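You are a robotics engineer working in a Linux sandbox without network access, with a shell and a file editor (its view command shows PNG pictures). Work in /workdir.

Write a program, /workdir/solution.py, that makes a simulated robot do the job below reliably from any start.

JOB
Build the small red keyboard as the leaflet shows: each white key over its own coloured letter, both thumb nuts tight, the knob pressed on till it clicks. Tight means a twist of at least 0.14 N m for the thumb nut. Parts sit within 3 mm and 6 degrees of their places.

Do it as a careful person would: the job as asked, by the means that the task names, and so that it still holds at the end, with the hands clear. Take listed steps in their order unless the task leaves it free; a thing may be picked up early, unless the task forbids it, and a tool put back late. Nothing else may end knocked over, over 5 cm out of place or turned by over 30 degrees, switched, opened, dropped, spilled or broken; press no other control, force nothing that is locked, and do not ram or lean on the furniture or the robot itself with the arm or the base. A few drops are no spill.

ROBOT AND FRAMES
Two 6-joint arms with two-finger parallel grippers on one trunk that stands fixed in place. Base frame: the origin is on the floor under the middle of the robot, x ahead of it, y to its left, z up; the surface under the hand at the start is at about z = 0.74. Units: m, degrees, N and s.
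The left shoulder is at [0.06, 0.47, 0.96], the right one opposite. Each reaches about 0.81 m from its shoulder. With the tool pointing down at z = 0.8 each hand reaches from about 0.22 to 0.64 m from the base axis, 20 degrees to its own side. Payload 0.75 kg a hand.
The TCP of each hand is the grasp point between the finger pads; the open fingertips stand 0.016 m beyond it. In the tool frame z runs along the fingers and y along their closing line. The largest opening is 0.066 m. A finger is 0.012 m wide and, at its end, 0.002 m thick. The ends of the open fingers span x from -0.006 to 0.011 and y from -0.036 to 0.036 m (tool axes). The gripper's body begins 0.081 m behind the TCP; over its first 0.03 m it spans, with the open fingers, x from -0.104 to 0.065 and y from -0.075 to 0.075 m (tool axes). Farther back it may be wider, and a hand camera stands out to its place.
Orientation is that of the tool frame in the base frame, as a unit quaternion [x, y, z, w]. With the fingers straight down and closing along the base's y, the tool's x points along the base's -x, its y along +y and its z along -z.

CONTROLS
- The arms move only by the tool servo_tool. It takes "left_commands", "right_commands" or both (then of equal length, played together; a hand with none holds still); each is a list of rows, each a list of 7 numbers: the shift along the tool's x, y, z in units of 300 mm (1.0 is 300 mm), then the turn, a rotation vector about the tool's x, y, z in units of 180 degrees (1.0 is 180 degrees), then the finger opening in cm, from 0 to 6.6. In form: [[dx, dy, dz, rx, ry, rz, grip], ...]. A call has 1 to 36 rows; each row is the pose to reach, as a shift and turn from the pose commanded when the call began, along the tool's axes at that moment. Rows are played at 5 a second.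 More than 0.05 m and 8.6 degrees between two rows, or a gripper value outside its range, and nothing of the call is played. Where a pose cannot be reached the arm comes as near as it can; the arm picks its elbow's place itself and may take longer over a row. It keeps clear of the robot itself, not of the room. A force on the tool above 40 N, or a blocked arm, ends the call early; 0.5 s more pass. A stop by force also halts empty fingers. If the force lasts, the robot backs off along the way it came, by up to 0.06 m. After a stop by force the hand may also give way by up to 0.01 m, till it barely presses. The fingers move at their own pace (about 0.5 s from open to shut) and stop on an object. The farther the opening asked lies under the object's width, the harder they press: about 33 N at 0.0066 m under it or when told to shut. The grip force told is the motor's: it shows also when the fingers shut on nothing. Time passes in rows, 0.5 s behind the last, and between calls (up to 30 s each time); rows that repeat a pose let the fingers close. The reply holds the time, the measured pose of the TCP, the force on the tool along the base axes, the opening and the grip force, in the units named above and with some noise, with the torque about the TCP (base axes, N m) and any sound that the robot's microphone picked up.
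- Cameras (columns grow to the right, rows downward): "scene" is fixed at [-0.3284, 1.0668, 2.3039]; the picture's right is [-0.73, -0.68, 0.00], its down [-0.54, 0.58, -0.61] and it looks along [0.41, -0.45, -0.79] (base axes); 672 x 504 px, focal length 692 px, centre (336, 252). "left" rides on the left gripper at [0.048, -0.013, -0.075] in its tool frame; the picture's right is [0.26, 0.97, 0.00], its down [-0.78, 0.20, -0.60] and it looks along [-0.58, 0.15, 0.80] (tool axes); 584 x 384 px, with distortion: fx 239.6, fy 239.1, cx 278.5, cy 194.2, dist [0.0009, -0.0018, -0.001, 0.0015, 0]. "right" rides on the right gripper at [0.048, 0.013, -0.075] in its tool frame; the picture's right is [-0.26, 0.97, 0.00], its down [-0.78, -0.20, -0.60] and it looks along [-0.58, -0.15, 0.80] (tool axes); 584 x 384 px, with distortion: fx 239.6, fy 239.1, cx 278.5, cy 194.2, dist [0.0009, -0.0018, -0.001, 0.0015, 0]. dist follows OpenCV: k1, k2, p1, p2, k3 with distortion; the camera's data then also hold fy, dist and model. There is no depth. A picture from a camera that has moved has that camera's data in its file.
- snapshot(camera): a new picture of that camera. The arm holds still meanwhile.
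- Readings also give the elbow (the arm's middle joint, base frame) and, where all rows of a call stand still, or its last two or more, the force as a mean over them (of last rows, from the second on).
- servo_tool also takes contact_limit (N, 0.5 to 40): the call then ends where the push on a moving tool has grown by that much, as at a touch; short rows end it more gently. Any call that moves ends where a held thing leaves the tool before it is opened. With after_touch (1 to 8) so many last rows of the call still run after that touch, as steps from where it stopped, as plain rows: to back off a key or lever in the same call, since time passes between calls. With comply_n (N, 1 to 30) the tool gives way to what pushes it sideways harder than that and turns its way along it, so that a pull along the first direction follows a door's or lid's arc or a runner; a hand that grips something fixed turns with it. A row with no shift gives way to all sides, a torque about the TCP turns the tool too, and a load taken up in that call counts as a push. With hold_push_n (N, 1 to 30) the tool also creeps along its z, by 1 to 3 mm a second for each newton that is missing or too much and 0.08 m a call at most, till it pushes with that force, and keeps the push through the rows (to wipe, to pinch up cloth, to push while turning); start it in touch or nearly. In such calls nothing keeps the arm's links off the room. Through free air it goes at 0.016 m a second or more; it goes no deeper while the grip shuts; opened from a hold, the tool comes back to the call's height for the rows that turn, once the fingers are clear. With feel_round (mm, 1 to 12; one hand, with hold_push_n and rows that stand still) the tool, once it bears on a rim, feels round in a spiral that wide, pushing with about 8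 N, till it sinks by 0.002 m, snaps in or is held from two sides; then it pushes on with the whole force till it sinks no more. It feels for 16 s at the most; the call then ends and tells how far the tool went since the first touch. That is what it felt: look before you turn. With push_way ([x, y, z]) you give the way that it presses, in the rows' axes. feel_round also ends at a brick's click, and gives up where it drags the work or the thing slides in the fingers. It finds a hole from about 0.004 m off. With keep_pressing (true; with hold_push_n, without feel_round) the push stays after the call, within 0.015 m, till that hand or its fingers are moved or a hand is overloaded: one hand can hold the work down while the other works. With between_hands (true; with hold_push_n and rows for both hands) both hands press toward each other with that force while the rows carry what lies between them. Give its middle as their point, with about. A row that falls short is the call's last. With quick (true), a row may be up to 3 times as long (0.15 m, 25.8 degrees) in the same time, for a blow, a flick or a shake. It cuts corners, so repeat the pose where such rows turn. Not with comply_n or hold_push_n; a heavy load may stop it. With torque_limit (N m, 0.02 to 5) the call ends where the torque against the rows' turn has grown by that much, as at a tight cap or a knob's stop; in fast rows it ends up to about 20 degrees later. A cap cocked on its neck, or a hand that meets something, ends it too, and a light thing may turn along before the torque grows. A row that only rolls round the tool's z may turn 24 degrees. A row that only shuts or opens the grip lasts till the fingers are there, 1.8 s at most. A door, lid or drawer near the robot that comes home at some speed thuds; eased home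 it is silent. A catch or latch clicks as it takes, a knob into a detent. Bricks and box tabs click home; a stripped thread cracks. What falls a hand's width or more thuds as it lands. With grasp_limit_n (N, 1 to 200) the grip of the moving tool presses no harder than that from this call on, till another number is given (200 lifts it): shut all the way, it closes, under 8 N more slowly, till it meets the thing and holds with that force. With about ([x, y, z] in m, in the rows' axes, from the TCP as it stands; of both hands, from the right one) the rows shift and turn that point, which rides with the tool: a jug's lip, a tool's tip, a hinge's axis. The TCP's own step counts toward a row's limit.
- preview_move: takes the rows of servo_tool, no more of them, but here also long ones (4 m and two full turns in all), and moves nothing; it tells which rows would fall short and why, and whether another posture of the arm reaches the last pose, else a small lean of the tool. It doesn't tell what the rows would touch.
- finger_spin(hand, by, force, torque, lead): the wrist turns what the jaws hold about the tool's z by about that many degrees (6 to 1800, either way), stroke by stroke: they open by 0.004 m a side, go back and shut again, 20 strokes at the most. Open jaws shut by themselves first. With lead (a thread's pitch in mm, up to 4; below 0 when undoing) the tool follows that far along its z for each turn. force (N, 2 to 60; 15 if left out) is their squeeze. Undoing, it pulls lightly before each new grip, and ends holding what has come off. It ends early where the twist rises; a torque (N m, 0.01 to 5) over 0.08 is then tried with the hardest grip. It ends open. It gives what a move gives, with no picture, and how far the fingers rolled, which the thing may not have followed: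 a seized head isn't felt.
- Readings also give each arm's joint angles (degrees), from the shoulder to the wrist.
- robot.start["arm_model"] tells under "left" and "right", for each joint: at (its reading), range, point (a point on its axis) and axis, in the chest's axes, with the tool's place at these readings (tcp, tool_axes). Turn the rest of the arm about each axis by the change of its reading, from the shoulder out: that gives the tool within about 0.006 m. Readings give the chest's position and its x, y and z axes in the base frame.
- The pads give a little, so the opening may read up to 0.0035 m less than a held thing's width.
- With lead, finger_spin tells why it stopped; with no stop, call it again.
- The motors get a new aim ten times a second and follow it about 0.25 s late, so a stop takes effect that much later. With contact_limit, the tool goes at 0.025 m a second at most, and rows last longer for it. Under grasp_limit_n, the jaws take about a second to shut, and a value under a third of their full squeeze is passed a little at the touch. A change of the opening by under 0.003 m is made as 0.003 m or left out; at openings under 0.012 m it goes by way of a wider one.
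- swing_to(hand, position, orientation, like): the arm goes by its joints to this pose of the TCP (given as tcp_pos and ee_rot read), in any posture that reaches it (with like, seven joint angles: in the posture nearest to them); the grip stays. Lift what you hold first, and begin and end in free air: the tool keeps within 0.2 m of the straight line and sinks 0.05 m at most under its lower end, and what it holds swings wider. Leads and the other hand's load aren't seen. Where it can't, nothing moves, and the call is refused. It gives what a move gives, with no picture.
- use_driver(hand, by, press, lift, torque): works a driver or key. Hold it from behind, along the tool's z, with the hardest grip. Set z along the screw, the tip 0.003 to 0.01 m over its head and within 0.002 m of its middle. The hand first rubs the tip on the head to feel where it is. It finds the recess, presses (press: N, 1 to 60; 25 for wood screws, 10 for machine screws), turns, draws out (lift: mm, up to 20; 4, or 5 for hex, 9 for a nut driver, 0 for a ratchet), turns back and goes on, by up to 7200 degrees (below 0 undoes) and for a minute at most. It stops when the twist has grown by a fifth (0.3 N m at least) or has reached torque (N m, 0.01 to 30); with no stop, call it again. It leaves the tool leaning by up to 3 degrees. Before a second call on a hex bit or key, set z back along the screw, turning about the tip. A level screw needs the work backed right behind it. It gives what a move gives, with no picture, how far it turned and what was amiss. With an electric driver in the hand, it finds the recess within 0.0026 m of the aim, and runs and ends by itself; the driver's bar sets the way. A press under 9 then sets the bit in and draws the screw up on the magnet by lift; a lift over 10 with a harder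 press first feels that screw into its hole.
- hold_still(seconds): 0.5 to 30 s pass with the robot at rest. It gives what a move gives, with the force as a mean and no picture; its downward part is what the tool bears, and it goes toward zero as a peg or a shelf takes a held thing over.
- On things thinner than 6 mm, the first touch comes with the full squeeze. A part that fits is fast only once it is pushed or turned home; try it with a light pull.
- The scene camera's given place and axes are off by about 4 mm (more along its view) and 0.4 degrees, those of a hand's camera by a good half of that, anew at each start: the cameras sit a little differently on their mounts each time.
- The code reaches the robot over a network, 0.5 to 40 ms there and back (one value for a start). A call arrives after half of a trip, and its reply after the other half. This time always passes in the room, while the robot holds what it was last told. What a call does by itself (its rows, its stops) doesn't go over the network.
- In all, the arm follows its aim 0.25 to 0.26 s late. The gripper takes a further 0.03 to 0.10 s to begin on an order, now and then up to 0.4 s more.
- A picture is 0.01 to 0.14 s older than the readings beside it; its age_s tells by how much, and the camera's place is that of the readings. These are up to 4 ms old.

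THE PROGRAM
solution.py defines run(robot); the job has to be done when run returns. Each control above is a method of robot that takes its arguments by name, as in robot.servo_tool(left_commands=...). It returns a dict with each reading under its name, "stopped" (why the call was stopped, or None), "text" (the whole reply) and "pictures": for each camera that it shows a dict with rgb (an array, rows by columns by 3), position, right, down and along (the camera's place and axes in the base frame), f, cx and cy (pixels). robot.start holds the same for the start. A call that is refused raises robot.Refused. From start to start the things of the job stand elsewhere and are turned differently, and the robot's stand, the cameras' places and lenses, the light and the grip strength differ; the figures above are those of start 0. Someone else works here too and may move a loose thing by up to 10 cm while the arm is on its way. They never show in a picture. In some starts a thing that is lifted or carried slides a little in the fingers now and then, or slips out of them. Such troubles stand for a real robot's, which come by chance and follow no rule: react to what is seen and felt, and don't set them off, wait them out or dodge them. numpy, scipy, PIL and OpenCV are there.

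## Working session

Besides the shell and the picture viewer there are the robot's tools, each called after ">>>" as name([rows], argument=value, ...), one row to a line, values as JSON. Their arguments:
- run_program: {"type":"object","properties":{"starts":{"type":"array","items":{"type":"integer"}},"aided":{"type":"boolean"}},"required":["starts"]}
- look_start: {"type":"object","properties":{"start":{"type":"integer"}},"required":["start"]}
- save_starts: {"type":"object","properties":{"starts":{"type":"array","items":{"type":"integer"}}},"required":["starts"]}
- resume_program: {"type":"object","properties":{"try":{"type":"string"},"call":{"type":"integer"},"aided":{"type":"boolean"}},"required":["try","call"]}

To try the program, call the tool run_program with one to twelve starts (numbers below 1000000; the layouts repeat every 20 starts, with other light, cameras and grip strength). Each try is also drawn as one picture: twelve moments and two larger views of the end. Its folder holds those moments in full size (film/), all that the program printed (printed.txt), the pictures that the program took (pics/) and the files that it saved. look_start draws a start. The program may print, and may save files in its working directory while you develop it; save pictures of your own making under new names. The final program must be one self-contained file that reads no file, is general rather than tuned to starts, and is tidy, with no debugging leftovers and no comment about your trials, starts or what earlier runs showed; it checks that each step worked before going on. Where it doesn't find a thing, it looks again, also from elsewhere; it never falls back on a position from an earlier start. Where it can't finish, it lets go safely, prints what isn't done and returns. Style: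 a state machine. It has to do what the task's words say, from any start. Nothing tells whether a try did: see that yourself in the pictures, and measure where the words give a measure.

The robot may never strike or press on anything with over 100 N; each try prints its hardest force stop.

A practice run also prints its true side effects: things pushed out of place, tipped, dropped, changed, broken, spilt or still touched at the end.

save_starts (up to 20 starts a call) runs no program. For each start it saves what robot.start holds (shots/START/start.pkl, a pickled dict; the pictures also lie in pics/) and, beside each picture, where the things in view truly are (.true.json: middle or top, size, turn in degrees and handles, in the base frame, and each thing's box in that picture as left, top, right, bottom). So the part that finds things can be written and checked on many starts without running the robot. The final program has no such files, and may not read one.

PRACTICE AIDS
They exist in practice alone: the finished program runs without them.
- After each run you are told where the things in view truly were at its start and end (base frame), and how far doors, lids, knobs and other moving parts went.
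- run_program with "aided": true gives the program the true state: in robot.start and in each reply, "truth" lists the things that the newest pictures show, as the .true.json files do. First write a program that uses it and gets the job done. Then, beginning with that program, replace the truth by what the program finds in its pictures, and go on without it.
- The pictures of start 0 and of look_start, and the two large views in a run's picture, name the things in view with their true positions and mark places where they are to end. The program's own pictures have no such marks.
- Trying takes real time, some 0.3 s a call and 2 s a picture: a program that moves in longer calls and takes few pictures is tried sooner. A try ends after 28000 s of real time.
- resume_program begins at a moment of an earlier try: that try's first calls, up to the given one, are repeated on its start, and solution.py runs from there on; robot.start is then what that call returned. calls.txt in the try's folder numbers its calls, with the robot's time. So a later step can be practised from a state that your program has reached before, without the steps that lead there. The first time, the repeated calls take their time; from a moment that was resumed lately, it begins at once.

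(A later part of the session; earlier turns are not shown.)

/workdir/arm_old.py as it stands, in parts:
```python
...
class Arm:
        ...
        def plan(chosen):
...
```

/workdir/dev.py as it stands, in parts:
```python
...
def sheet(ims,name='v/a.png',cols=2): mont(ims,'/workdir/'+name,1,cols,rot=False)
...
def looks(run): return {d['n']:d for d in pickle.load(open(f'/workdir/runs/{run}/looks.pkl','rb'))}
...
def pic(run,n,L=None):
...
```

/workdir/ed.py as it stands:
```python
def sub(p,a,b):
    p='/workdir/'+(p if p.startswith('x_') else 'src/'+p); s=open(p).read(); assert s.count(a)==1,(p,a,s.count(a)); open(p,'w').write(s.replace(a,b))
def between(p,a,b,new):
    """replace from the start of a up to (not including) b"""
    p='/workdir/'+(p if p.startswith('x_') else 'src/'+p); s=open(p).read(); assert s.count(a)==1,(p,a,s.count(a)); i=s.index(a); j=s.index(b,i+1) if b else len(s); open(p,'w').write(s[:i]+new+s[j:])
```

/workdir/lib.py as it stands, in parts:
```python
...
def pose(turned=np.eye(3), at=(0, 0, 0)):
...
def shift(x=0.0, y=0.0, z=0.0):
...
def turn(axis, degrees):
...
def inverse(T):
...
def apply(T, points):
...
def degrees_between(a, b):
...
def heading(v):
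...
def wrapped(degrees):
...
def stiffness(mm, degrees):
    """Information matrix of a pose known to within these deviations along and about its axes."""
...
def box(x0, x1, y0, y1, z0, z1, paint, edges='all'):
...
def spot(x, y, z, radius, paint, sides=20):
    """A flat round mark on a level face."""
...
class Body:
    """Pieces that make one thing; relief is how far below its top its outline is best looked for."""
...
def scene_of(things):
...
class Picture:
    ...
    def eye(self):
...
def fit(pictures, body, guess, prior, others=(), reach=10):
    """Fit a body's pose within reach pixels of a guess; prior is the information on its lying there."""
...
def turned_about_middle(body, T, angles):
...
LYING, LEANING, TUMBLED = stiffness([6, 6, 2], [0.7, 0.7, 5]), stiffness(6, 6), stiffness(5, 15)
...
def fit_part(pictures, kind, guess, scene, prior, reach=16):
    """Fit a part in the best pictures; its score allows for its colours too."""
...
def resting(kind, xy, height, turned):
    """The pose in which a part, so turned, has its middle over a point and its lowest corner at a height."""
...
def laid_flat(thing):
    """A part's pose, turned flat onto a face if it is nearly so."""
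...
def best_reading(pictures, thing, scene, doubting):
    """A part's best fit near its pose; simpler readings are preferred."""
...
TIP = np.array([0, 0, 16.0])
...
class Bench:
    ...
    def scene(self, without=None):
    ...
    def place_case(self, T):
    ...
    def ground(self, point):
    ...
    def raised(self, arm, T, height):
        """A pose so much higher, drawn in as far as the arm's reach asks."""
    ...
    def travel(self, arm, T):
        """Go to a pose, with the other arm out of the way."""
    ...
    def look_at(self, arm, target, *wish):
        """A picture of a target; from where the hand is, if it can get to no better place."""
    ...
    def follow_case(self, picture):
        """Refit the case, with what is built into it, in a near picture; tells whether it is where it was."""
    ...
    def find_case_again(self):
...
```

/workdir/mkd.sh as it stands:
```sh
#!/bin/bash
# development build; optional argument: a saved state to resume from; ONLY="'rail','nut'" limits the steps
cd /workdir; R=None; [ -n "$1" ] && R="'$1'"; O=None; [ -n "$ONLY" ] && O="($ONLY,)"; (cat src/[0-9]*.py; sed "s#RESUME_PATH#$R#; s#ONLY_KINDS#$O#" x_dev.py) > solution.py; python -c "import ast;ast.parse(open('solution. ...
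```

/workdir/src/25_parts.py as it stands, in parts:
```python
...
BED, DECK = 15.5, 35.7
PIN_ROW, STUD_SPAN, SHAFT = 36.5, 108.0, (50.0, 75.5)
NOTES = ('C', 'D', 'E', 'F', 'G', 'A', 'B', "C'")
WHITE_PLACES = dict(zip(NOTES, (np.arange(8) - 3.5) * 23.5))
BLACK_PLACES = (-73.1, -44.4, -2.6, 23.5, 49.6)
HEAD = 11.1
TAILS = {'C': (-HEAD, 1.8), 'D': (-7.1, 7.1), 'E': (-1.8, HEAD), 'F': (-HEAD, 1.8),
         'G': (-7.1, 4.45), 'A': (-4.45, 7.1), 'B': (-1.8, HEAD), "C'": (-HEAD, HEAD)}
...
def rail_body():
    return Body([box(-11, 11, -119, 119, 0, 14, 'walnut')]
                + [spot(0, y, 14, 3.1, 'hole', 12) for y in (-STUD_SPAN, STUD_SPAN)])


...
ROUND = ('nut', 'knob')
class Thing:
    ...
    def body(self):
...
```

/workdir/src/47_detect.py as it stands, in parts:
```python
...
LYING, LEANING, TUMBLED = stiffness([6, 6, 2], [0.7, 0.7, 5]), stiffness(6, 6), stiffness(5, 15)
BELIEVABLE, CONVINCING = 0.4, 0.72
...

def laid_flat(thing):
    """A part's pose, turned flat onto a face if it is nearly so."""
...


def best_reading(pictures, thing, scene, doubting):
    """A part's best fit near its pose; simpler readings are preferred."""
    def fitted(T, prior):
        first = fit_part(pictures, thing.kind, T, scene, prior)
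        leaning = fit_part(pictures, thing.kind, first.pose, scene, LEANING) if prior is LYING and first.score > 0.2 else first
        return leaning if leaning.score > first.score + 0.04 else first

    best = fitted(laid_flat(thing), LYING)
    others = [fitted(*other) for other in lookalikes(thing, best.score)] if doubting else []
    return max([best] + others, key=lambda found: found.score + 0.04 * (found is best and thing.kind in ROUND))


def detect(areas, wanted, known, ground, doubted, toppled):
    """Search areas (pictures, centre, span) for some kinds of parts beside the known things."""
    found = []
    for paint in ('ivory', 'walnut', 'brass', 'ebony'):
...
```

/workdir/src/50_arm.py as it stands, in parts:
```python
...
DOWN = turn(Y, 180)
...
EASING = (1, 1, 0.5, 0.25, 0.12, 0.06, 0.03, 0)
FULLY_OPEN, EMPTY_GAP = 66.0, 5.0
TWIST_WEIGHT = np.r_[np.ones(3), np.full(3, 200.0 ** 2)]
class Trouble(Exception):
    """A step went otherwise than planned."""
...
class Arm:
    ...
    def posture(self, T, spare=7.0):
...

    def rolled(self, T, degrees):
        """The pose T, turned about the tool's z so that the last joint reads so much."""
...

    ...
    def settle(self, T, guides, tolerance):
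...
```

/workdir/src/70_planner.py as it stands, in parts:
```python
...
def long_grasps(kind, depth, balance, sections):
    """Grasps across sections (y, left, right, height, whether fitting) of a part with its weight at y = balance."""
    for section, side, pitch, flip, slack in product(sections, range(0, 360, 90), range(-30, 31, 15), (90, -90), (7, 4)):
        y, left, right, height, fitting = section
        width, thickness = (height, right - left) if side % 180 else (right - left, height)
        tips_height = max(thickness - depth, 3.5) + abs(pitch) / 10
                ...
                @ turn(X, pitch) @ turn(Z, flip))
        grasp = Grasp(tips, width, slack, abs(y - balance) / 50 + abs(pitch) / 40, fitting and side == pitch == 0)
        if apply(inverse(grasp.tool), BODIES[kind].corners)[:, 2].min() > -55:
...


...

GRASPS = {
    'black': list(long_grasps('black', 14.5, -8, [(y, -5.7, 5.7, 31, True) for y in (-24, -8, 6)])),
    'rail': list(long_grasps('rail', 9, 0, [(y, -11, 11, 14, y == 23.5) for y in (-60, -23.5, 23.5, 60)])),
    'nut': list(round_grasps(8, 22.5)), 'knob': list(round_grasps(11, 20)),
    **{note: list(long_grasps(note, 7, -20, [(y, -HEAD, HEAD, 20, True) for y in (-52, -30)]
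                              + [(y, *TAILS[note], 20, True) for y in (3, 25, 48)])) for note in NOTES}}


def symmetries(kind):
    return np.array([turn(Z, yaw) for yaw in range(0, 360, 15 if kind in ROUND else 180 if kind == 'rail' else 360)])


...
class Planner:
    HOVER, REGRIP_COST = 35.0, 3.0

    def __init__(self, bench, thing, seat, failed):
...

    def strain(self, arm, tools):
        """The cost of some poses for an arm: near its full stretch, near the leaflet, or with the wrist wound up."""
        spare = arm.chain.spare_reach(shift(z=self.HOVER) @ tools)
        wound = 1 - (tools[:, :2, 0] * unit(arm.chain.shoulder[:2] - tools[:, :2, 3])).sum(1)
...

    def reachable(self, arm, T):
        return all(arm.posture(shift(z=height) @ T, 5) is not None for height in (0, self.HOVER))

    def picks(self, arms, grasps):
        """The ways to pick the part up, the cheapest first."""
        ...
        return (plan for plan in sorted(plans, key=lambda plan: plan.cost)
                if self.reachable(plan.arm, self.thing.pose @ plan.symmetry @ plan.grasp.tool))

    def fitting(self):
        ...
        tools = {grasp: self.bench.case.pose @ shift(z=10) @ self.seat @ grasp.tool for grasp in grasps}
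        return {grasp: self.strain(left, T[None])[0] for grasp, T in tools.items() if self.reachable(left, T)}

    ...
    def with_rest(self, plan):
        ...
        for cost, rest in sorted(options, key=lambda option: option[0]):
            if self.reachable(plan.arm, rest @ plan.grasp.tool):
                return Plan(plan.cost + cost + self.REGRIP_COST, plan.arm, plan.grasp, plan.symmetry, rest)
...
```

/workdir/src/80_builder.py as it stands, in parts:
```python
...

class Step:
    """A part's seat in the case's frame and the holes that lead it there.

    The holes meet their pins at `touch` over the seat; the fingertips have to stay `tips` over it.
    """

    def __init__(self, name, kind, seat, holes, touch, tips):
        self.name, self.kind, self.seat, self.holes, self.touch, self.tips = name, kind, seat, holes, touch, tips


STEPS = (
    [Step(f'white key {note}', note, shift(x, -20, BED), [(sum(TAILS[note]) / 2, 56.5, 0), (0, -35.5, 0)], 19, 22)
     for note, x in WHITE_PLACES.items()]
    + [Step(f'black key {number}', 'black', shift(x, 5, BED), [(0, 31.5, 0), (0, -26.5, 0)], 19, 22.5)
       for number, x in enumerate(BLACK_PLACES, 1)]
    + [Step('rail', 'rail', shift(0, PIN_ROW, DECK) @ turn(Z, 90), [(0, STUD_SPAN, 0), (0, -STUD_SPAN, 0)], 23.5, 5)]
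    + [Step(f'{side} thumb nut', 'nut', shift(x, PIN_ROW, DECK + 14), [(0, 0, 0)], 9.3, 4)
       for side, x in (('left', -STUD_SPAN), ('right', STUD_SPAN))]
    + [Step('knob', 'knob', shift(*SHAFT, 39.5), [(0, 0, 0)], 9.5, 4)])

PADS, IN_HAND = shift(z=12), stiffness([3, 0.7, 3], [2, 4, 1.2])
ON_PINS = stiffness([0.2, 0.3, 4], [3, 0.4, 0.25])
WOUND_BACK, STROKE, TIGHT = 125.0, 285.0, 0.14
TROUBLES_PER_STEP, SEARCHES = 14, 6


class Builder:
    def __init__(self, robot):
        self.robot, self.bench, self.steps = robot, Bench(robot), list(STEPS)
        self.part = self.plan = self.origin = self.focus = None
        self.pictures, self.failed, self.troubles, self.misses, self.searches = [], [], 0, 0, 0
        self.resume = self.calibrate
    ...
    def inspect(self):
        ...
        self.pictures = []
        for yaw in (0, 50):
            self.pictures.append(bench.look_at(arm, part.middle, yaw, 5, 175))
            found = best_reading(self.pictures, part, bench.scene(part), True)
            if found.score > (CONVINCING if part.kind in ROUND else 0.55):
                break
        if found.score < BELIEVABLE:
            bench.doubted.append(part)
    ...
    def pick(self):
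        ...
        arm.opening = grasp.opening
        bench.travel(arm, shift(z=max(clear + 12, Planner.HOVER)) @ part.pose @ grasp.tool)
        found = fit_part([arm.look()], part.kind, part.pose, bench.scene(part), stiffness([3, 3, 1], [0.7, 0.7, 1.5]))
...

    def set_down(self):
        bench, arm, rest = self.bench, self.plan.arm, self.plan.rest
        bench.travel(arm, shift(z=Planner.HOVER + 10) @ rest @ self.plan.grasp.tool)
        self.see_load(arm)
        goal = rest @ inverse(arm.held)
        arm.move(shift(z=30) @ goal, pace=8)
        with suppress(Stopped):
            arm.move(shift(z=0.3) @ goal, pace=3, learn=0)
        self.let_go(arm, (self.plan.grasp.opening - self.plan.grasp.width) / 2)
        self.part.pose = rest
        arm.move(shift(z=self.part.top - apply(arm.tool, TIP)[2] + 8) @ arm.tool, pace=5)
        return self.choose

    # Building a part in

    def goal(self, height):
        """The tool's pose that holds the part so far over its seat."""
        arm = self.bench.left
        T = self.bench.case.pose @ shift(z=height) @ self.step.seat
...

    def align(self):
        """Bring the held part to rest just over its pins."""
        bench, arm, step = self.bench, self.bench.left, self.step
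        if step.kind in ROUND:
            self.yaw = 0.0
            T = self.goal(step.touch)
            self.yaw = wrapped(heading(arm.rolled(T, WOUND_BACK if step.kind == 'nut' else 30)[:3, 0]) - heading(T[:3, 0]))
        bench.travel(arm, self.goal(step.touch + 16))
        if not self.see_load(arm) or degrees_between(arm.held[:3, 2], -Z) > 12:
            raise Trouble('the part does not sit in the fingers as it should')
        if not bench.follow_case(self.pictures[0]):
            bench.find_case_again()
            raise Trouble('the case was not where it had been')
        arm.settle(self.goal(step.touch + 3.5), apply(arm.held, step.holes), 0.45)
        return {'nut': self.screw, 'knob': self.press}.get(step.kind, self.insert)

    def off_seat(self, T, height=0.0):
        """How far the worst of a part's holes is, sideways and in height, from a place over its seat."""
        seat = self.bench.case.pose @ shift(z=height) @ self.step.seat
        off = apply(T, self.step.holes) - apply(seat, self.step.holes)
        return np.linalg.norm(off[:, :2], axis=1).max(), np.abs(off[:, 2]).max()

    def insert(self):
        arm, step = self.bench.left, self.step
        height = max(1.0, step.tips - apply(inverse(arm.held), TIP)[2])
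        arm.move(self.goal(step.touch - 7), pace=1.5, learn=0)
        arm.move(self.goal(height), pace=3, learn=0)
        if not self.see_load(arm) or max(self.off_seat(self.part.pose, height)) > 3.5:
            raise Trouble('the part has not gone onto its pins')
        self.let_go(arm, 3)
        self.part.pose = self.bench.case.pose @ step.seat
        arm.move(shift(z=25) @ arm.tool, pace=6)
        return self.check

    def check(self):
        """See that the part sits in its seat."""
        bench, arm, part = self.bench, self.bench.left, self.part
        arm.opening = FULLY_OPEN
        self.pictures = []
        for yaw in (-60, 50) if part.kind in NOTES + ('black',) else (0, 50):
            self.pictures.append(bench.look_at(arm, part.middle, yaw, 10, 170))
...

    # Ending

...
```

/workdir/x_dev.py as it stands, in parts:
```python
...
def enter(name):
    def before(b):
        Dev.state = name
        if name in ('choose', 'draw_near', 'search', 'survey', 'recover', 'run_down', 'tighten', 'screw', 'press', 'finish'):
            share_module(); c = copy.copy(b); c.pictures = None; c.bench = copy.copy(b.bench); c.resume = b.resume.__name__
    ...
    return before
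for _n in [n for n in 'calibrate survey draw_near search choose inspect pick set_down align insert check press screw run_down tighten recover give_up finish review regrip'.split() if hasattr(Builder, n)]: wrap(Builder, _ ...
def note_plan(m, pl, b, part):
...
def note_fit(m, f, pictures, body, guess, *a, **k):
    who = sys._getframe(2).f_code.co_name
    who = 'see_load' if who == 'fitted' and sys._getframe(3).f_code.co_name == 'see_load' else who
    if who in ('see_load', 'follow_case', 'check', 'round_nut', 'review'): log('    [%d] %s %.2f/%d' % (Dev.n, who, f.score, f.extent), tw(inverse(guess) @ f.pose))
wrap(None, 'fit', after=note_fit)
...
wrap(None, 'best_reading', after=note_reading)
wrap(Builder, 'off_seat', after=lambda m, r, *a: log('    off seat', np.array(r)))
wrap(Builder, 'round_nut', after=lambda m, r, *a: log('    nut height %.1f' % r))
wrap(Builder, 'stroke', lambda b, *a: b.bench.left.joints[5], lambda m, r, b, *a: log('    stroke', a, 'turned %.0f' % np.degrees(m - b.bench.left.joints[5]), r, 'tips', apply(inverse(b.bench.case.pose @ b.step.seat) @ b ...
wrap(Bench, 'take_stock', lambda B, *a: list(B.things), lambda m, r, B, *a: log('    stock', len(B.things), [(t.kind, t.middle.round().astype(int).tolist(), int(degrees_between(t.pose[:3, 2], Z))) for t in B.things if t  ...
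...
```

View /workdir/v/a.png

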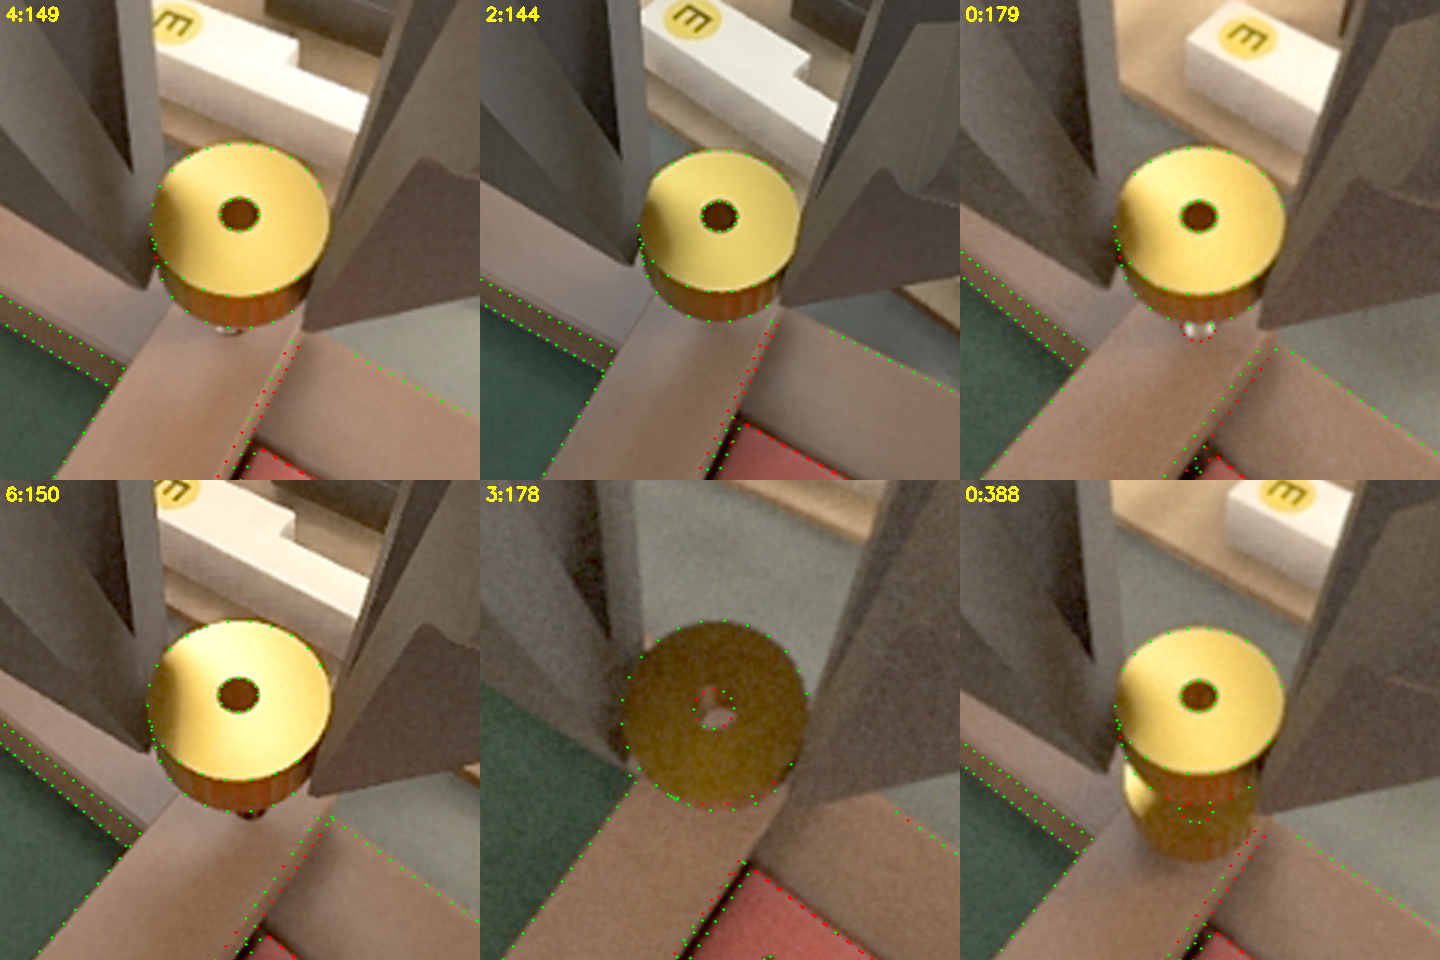

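```bash
cd /workdir && export OMP_NUM_THREADS=1 OPENBLAS_NUM_THREADS=1; cat > e1.py <<'E'
from ed import *
sub('25_parts.py',"""    return Body([box(-11, 11, -119, 119, 0, 14, 'walnut')]
                + [spot(0, y, 14, 3.1, 'hole', 12) for y in (-STUD_SPAN, STUD_SPAN)])""","""    return Body([box(-10.8, 10.8, -118.9, 118.9, 0, 14, 'walnut')]
                + [spot(0, y, 14, 2.95, 'hole', 12) for y in (-STUD_SPAN, STUD_SPAN)])""")
sub('70_planner.py','''    """Grasps across sections (y, left, right, height, whether fitting) of a part with its weight at y = balance."""
    for section, side, pitch, flip, slack in product(sections, range(0, 360, 90), range(-30, 31, 15), (90, -90), (7, 4)):
        y, left, right, height, fitting = section
''','''    """Grasps across sections (y, left, right, height) of a part with its weight at y = balance.

    The rail's place in the fingers can be told only with the camera over one of its holes.
    """
    for section, side, pitch, flip, slack in product(sections, range(0, 360, 90), range(-30, 31, 15), (90, -90), (7, 4)):
        y, left, right, height = section
        fitting = side == pitch == 0 and (kind != 'rail' or y * np.sign(flip) < -60)
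''')
sub('70_planner.py',"abs(pitch) / 40, fitting and side == pitch == 0)","abs(pitch) / 40, fitting)")
between('70_planner.py',"GRASPS = {","def symmetries",'''GRASPS = {
    'black': list(long_grasps('black', 14.5, -8, [(y, -5.7, 5.7, 31) for y in (-24, -8, 6)])),
    'rail': list(long_grasps('rail', 10, 0, [(y, -10.8, 10.8, 14) for y in (-65, -20, 20, 65)])),
    'nut': list(round_grasps(8, 22.5)), 'knob': list(round_grasps(11, 20)),
    **{note: list(long_grasps(note, 7, -20, [(y, -HEAD, HEAD, 20) for y in (-52, -30)]
                              + [(y, *TAILS[note], 20) for y in (3, 25, 48)])) for note in NOTES}}


''')
sub('70_planner.py',"    HOVER, REGRIP_COST = 35.0, 3.0\n","    REGRIP_COST = 3.0\n")
sub('70_planner.py',"shift(z=self.HOVER) @ tools","shift(z=HOVER) @ tools")
sub('70_planner.py','''    def reachable(self, arm, T):
        return all(arm.posture(shift(z=height) @ T, 5) is not None for height in (0, self.HOVER))

''','')
sub('70_planner.py',"self.reachable(plan.arm, self.thing.pose @","plan.arm.reaches(self.thing.pose @")
sub('70_planner.py',"self.reachable(left, T)","left.reaches(T)")
sub('70_planner.py',"self.reachable(plan.arm, rest @","plan.arm.reaches(rest @")
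sub('50_arm.py',"FULLY_OPEN, EMPTY_GAP = 66.0, 5.0","FULLY_OPEN, EMPTY_GAP, HOVER = 66.0, 5.0, 35.0")
sub('50_arm.py',"    def rolled(self, T, degrees):",'''    def reaches(self, T):
        """Whether the tool gets to a pose from above."""
        return all(self.posture(shift(z=height) @ T, 5) is not None for height in (0, HOVER))

    def rolled(self, T, degrees):''')
B='80_builder.py'
between(B,"class Step:","class Builder",'''class Step:
    """A part's seat in the case's frame and the holes that lead it there.

    At `over` the seat the holes are just clear of their pins; the fingertips have to stay `tips` over it.
    """

    def __init__(self, name, kind, seat, holes, over, tips=0.0):
        self.name, self.kind, self.seat, self.holes, self.over, self.tips = name, kind, seat, holes, over, tips


STEPS = (
    [Step(f'white key {note}', note, shift(x, -20, BED), [(sum(TAILS[note]) / 2, 56.5, 0), (0, -35.5, 0)], 22.5, 22)
     for note, x in WHITE_PLACES.items()]
    + [Step(f'black key {number}', 'black', shift(x, 5, BED), [(0, 31.5, 0), (0, -26.5, 0)], 22.5, 22.5)
       for number, x in enumerate(BLACK_PLACES, 1)]
    + [Step('rail', 'rail', shift(0, PIN_ROW, DECK) @ turn(Z, 90), [(0, STUD_SPAN, 0), (0, -STUD_SPAN, 0)], 26, 13)]
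    + [Step(f'{side} thumb nut', 'nut', shift(x, PIN_ROW, DECK + 14), [(0, 0, 0)], 11.3)
       for side, x in (('left', -STUD_SPAN), ('right', STUD_SPAN))]
    + [Step('knob', 'knob', shift(*SHAFT, 39.5), [(0, 0, 0)], 11.3)])

PADS, IN_HAND = shift(z=12), stiffness([3, 0.7, 3], [2, 4, 1.2])
ON_PINS = stiffness([0.2, 0.3, 4], [3, 0.4, 0.25])
WOUND_BACK, STROKE, THREAD, TIGHT = 125.0, 285.0, 5.0, 0.15
TROUBLES_PER_STEP, SEARCHES = 14, 6


''')
sub(B,"max(clear + 12, Planner.HOVER)","max(clear + 12, HOVER)")
between(B,"    def set_down(self):","    # Building a part in",'''    def set_down(self):
        """Lay the held part down, with the fingertips clear of the ground."""
        bench, arm, part, rest = self.bench, self.plan.arm, self.part, self.plan.rest
        planned = rest @ self.plan.grasp.tool
        bench.travel(arm, bench.raised(arm, planned, HOVER + 10))
        self.see_load(arm)
        goal = rest @ inverse(arm.held) if arm.reaches(rest @ inverse(arm.held)) else planned
        lowest = apply(goal, np.vstack([apply(arm.held, part.body.corners), TIP + 2 * Z]))[:, 2].min()
        goal = shift(z=apply(rest, part.body.corners)[:, 2].min() - lowest + 0.3) @ goal
        arm.move(bench.raised(arm, goal, 25), pace=8)
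        with suppress(Stopped):
            arm.move(goal, pace=3, learn=0)
        self.let_go(arm, (self.plan.grasp.opening - self.plan.grasp.width) / 2)
        part.pose = rest
        arm.move(bench.raised(arm, arm.tool, part.top - apply(arm.tool, TIP)[2] + 8), pace=5)
        return self.choose

''')
between(B,"    def align(self):","    # Ending",'''    def align(self):
        """Bring the held part to rest just over its pins."""
        bench, arm, step = self.bench, self.bench.left, self.step
        if step.kind in ROUND:
            self.yaw = 0.0
            T = self.goal(step.over)
            self.yaw = wrapped(heading(arm.rolled(T, WOUND_BACK if step.kind == 'nut' else 30)[:3, 0]) - heading(T[:3, 0]))
        bench.travel(arm, self.goal(step.over + 14))
        if not self.see_load(arm) or degrees_between(arm.held[:3, 2], -Z) > (7 if step.kind in ROUND else 12):
            raise Trouble('the part does not sit in the fingers as it should')
        if not bench.follow_case(self.pictures[0]):
            bench.find_case_again()
            raise Trouble('the case was not where it had been')
        arm.settle(self.goal(step.over), apply(arm.held, step.holes), 0.45)
        return {'nut': self.thread, 'knob': self.press}.get(step.kind, self.insert)

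    def off_seat(self, height=0.0):
        """How far the worst of the part's holes is beside and above a place over its seat."""
        seat = self.bench.case.pose @ shift(z=height) @ self.step.seat
        off = apply(self.part.pose, self.step.holes) - apply(seat, self.step.holes)
        return np.linalg.norm(off[:, :2], axis=1).max(), off[:, 2].max()

    def lower(self, height, pace, within):
        """Lower the held part onto its pins, and see that it has got there."""
        arm = self.bench.left
        arm.move(self.goal(height), pace=pace, learn=0)
        if not self.see_load(arm) or max(self.off_seat(height)) > within:
            raise Trouble('the part has not gone onto its pins')

    def withdraw(self):
        arm = self.bench.left
        arm.move(self.bench.raised(arm, arm.tool, 25), pace=6)
        return self.check

    def insert(self):
        arm = self.bench.left
        self.lower(max(1.0, self.step.tips - apply(inverse(arm.held), TIP)[2]), 1.6, 3.5)
        self.let_go(arm, 3)
        self.part.pose = self.bench.case.pose @ self.step.seat
        return self.withdraw

    def seen_in_seat(self, within):
        """Look whether the part sits on its pins, at most so far over its seat."""
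        bench, arm, part = self.bench, self.bench.left, self.part
        arm.opening = FULLY_OPEN
        self.pictures = []
        for yaw in (-60, 50) if part.kind in NOTES + ('black',) else (0, 50):
            self.pictures.append(bench.look_at(arm, part.middle, yaw, 10, 170))
            bench.follow_case(self.pictures[-1])
            found = fit(self.pictures, part.body, bench.case.pose @ self.step.seat, ON_PINS, bench.scene(part), 14)
            part.pose = found.pose
            if found.score > 0.5 and max(self.off_seat()) < within:
                return True
        return False

    def check(self):
        if not self.seen_in_seat(3):
            raise Trouble('the part does not sit in its seat')
        self.part.seat = self.steps.pop(0).seat
        self.bench.place_case(self.bench.case.pose)
        self.failed, self.troubles, self.searches, self.resume = [], 0, 0, self.choose
        return self.choose

    def press(self):
        """Push the knob onto its shaft till it clicks."""
        arm = self.bench.left
        arm.move(self.goal(6.5), pace=1, learn=0)
        clicked = any(arm.push(force) for force in (10, 16, 22))
        arm.relax()
        self.see_load(arm)
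        if not clicked and self.off_seat()[1] > 1.5:
            raise Trouble('the knob has not clicked')
        self.let_go(arm, 6)
        return self.withdraw

    # The thumb nuts

    def stroke(self, start, degrees, pace, torque):
        """Grip the nut with the last joint at start, turn it and let go; tells whether the twist rose by so much."""
        arm = self.bench.left
        arm.roll_to(start)
        arm.grip(0)
        stopped = arm.gap > 17 and not arm.roll(degrees, pace, torque_limit=torque)
        if arm.gap < 17:
            raise Trouble('the nut is not between the fingers')
        arm.relax()
        arm.grip(34)
        return stopped

    def round_nut(self, height):
        """The tool's pose round the nut, when that is so far over its seat."""
        nut = self.bench.case.pose @ shift(z=height) @ self.step.seat
        return self.bench.left.rolled(nut @ shift(z=4.5) @ DOWN @ shift(*-TIP), WOUND_BACK)

    def thread(self):
        """Set the nut on its stud and give it the first turn."""
        arm = self.bench.left
        self.lower(THREAD - 1, 1, 3.2)
        arm.load, self.part.seat, self.resume = None, self.step.seat, self.find_nut
        self.stroke(np.degrees(arm.joints[5]), STROKE, 8, 0.1)
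        arm.roll_to(WOUND_BACK)
        arm.move(self.round_nut(THREAD - 1), pace=3, learn=0)
        return self.run_down

    def find_nut(self):
        """Look whether the nut is on its stud, and bring the open fingers round it again."""
        arm = self.bench.left
        self.bench.find_case_again()
        if not self.seen_in_seat(THREAD + 3):
            self.resume = self.choose
            return self.forget_part()
        goal, arm.opening = self.round_nut(np.clip(self.off_seat()[1], 0, THREAD)), 44
        self.bench.travel(arm, shift(z=25) @ goal)
        arm.settle(shift(z=12) @ goal, [TIP], 0.8)
        arm.move(goal, pace=3, learn=0)
        return self.run_down

    def run_down(self):
        """Spin the nut down its stud till the twist rises."""
        if not any(self.stroke(WOUND_BACK, STROKE, 8, 0.07) for _ in range(11)):
            raise Trouble('the nut does not come to a stop')
        return self.tighten

    def tighten(self):
        """Turn the nut in short strokes till the pads slip, and then try its twist."""
        start = np.degrees(self.bench.left.joints[5])
        for side in (45, -45, 45, -45):
            self.stroke(np.clip(start, -80, 80) + side, 18, 1.5, 0.3)
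        if not self.stroke(np.clip(start, -80, 80) + 45, 24, 1.5, TIGHT):
            raise Trouble('the nut is not tight yet')
        return self.withdraw

''')
sub(B,"self.part = self.plan = self.origin = self.focus = None\n","self.part = self.plan = self.origin = self.focus = self.yaw = None\n")
sub('x_dev.py',"'screw', 'press', 'finish')","'thread', 'press', 'finish', 'align', 'find_nut')")
sub('x_dev.py',"press screw run_down","press thread find_nut run_down")
sub('x_dev.py',"wrap(Builder, 'round_nut', after=lambda m, r, *a: log('    nut height %.1f' % r))\n","")
sub('x_dev.py',"""    who = 'see_load' if who == 'fitted' and sys._getframe(3).f_code.co_name == 'see_load' else who
    if who in ('see_load', 'follow_case', 'check', 'round_nut', 'review')""","""    who = 'see_load' if who == 'fitted' and sys._getframe(3).f_code.co_name == 'see_load' and 'found' not in sys._getframe(3).f_locals else who
    if who in ('see_load', 'follow_case', 'seen_in_seat', 'review')""")
sub('x_dev.py',"wrap(Builder, 'off_seat',","wrap(Builder, 'see_load', after=lambda m, r, b, arm: log('    held', r, tw(inverse(b.plan.grasp.tool) @ inverse(arm.held))))\nwrap(Builder, 'off_seat',")
sub('x_dev.py',"lambda b, *a: b.bench.left.joints[5], lambda m, r, b, *a: log('    stroke', a, 'turned %.0f' % np.degrees(m - b.bench.left.joints[5]), r,","None, lambda m, r, b, *a: log('    [%d] stroke' % Dev.n, np.array(a), 'turned %.0f' % (a[0] - np.degrees(b.bench.left.joints[5])), r,")
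E
python e1.py; sed -n '/^def lookalikes/,/^def detect/p' src/47_detect.py | head -5; grep -n "seen\|plan nut" runs/026_start3/dev.txt | head; cat t_plan.py
```

```text
def lookalikes(thing, score):
    """Other poses that a part which fits so well may have: a black key's ends and a round part's sides are alike."""
    if thing.kind == 'black':
        return [(T, LYING) for T in turned_about_middle(thing.body, thing.pose, [180])]
    if thing.kind in ROUND and score < CONVINCING:
10:    [100] seen 0.76/209 [ 0.4  0.1 -0.4  0.2 -1.1  0. ]
21:    [117] seen 0.74/208 [ 0.1  0.6 -1.2  0.3  0.6  0. ]
39:    plan nut [326.7   5.7 753.1] tilt 0 left cost 0.0 tips [0. 0. 4.] pitch 0 open 36 
41:    [153] seen 0.80/37 [   4.4    0.4   -1.2   21.1    5.5 -133.9]
42:    plan nut [329.6   4.9 751.6] tilt 17 left cost 0.5 tips [0. 0. 4.] pitch 0 open 36 
112:    plan nut [327.8   2.6 750.4] tilt 17 left cost 0.9 tips [0. 0. 4.] pitch 0 open 36 
114:    [196] seen 0.80/35 [-0.7 -4.9 -1.3  0.   0.   0. ]
115:    plan nut [331.9   5.7 750.6] tilt 17 left cost 1.4 tips [0. 0. 4.] pitch 0 open 36 
151:    plan nut [407.2 339.7 798.4] tilt 0 left cost 0.0 tips [0. 0. 4.] pitch 0 open 36 
153:    [312] seen 0.35/27 [ -0.7  -0.    0.9  79.7  63.9 -76.9]
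from dev import *
import lay
def upgrade(B):
    B.doubted=[]; B.case.seat=None
    for a in B.arms: a.load=None; a.held=np.eye(4)
def stock(n):
    B,A,_=pickle.load(open(f'/tmp/ref{n}.pkl','rb')); upgrade(B); t=time.time()
    areas=[([p for p in A if p.arm is arm],apply(B.case.pose,(x,0,0)),220) for arm,x in zip(B.arms,(-320,320))]
    B.take_stock(areas,False); t1=time.time()-t; k=len(B.things); B.find_boards(areas); t2=time.time()-t; B.take_stock(areas,True)
    print(n,k,len(B.things),len(B.boards),'%.0f %.0f %.0f'%(t1,t2,time.time()-t),[tw(inverse(B.case.pose)@b.pose)[[0,1,5]].round().tolist() for b in B.boards],[(t.kind,int(degrees_between(t.pose[:3,2],Z))) for t in B.things if t.pose[2,2]<.995])
    B.sightings=[]; pickle.dump(B,open(f'/tmp/bench{n}.pkl','wb'))
if __name__=='__main__':
    for n in map(int,sys.argv[1:]): stock(n)
```

```bash
cd /workdir && export OMP_NUM_THREADS=1 OPENBLAS_NUM_THREADS=1; cat > t_nu.py <<'E'
from t_n import *
ims=[]
for a in sys.argv[1:]:
    run,n=a.split(':'); n=int(n); run='026_start'+run; L=looks(run)
    p=pic(run,n,L); th=p.part; sc=scene_of(t for t in p.things+[p.case] if t is not th)
    f=fit_part([p],th.kind,laid_flat(th),sc,LYING); b=best_reading([p],th,sc,True)
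    up=resting(th.kind,apply(b.pose,th.body.centre)[:2],746,np.eye(4)); u=fit_part([p],th.kind,up,sc,LYING)
    print(a,'first %.2f best %.2f tilt %.0f upright %.2f'%(f.score,b.score,degrees_between(b.pose[:3,2],Z),u.score),apply(f.pose,th.body.centre),apply(b.pose,th.body.centre),apply(u.pose,th.body.centre))
    ims+=[crop2(p,T.pose,th.body,sc,a,r=36,s=5) for T in (f,b,u)]
sheet(ims,cols=3)
E
python t_nu.py 3:153 3:196
```

```text
3:153 first 0.69 best 0.80 tilt 17 upright 0.69 [327.84   3.69 753.03] [329.62   4.92 751.64] [327.92   3.72 752.72]
3:196 first 0.80 best 0.80 tilt 17 upright 0.78 [331.89   5.71 750.56] [331.89   5.71 750.56] [330.07   4.51 751.97]
```

View /workdir/v/a.png

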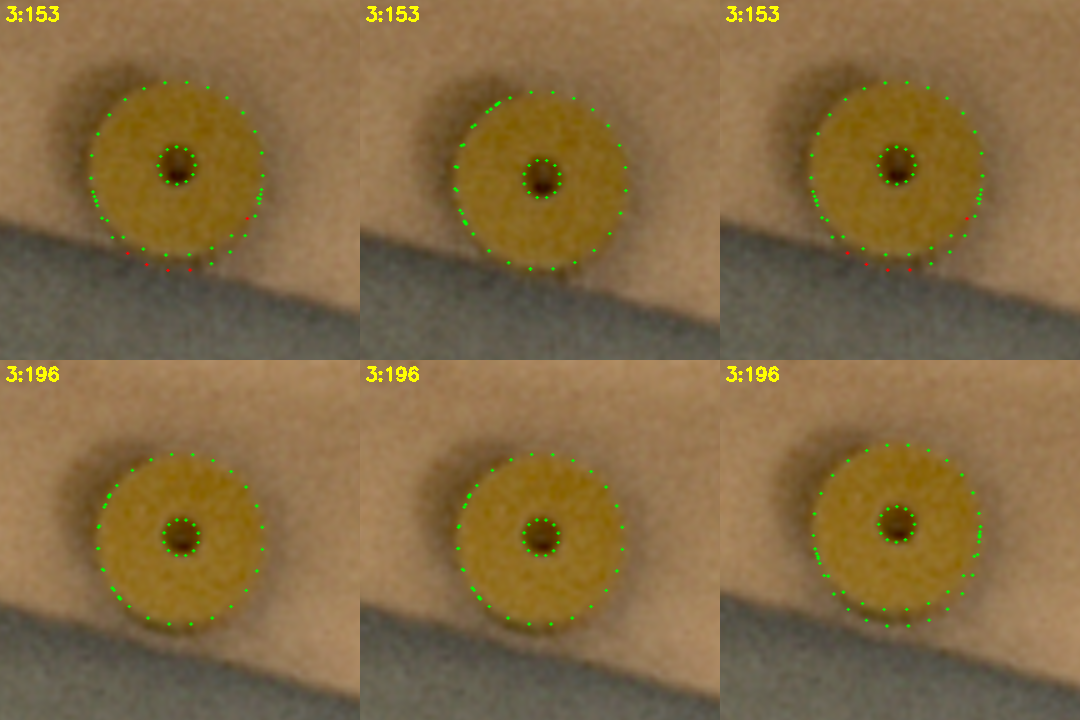

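```bash
cd /workdir && export OMP_NUM_THREADS=1 OPENBLAS_NUM_THREADS=1; cat > e2.py <<'E'
from ed import *
between('47_detect.py',"def lookalikes","def laid_flat",'''def upright(T):
    return T[2, 2] > 0.995


def lookalikes(thing, score):
    """Other poses that a part which fits so well may have: a black key's ends and a round part's sides are alike."""
    if thing.kind == 'black':
        return [(T, LYING) for T in turned_about_middle(thing.body, thing.pose, [180])]
    if thing.kind not in ROUND or (score > CONVINCING and upright(thing.pose)):
        return []
    tilts = [turn(Z, yaw) @ turn(Y, tilt) for tilt in (30, 60, 90, 120) for yaw in range(0, 360, 45)] + [turn(Y, 180)]
    return [(shift(*thing.middle) @ R @ shift(*-thing.body.centre), prior)
            for R, prior in [(np.eye(4), LYING)] + list(product(tilts, [TUMBLED]))]


''')
between('47_detect.py',"def best_reading","def detect",'''def best_reading(pictures, thing, scene, doubting):
    """A part's best fit near its pose; simpler readings are preferred."""
    def worth(found):
        return found.score + 0.08 * (thing.kind in ROUND and upright(found.pose))

    def fitted(T, prior):
        first = fit_part(pictures, thing.kind, T, scene, prior)
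        leaning = fit_part(pictures, thing.kind, first.pose, scene, LEANING) if prior is LYING and first.score > 0.2 else first
        return leaning if worth(leaning) > worth(first) + 0.04 else first

    best = fitted(laid_flat(thing), LYING)
    return max([best] + [fitted(*other) for other in (lookalikes(thing, best.score) if doubting else [])], key=worth)


''')
sub('80_builder.py',"""        for yaw in (0, 50):
            self.pictures.append(bench.look_at(arm, part.middle, yaw, 5, 175))
            found = best_reading(self.pictures, part, bench.scene(part), True)
            if found.score > (CONVINCING if part.kind in ROUND else 0.55):
                break
""","""        for yaw, tilt in ((0, 5), (70, 15)):
            self.pictures.append(bench.look_at(arm, part.middle, yaw, tilt, 175))
            found = best_reading(self.pictures, part, bench.scene(part), True)
            if found.score > (CONVINCING if part.kind in ROUND else 0.55) and upright(found.pose):
                break
""")
E
python e2.py; python t_nu.py 3:153 3:196; ONLY="'rail','nut','knob'" ./mkd.sh
```

```text
3:153 first 0.69 best 0.80 tilt 17 upright 0.69 [327.84   3.69 753.03] [329.62   4.92 751.64] [327.92   3.72 752.72]
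3:196 first 0.80 best 0.80 tilt 1 upright 0.78 [331.89   5.71 750.56] [330.25   4.61 751.26] [330.07   4.51 751.97]
```

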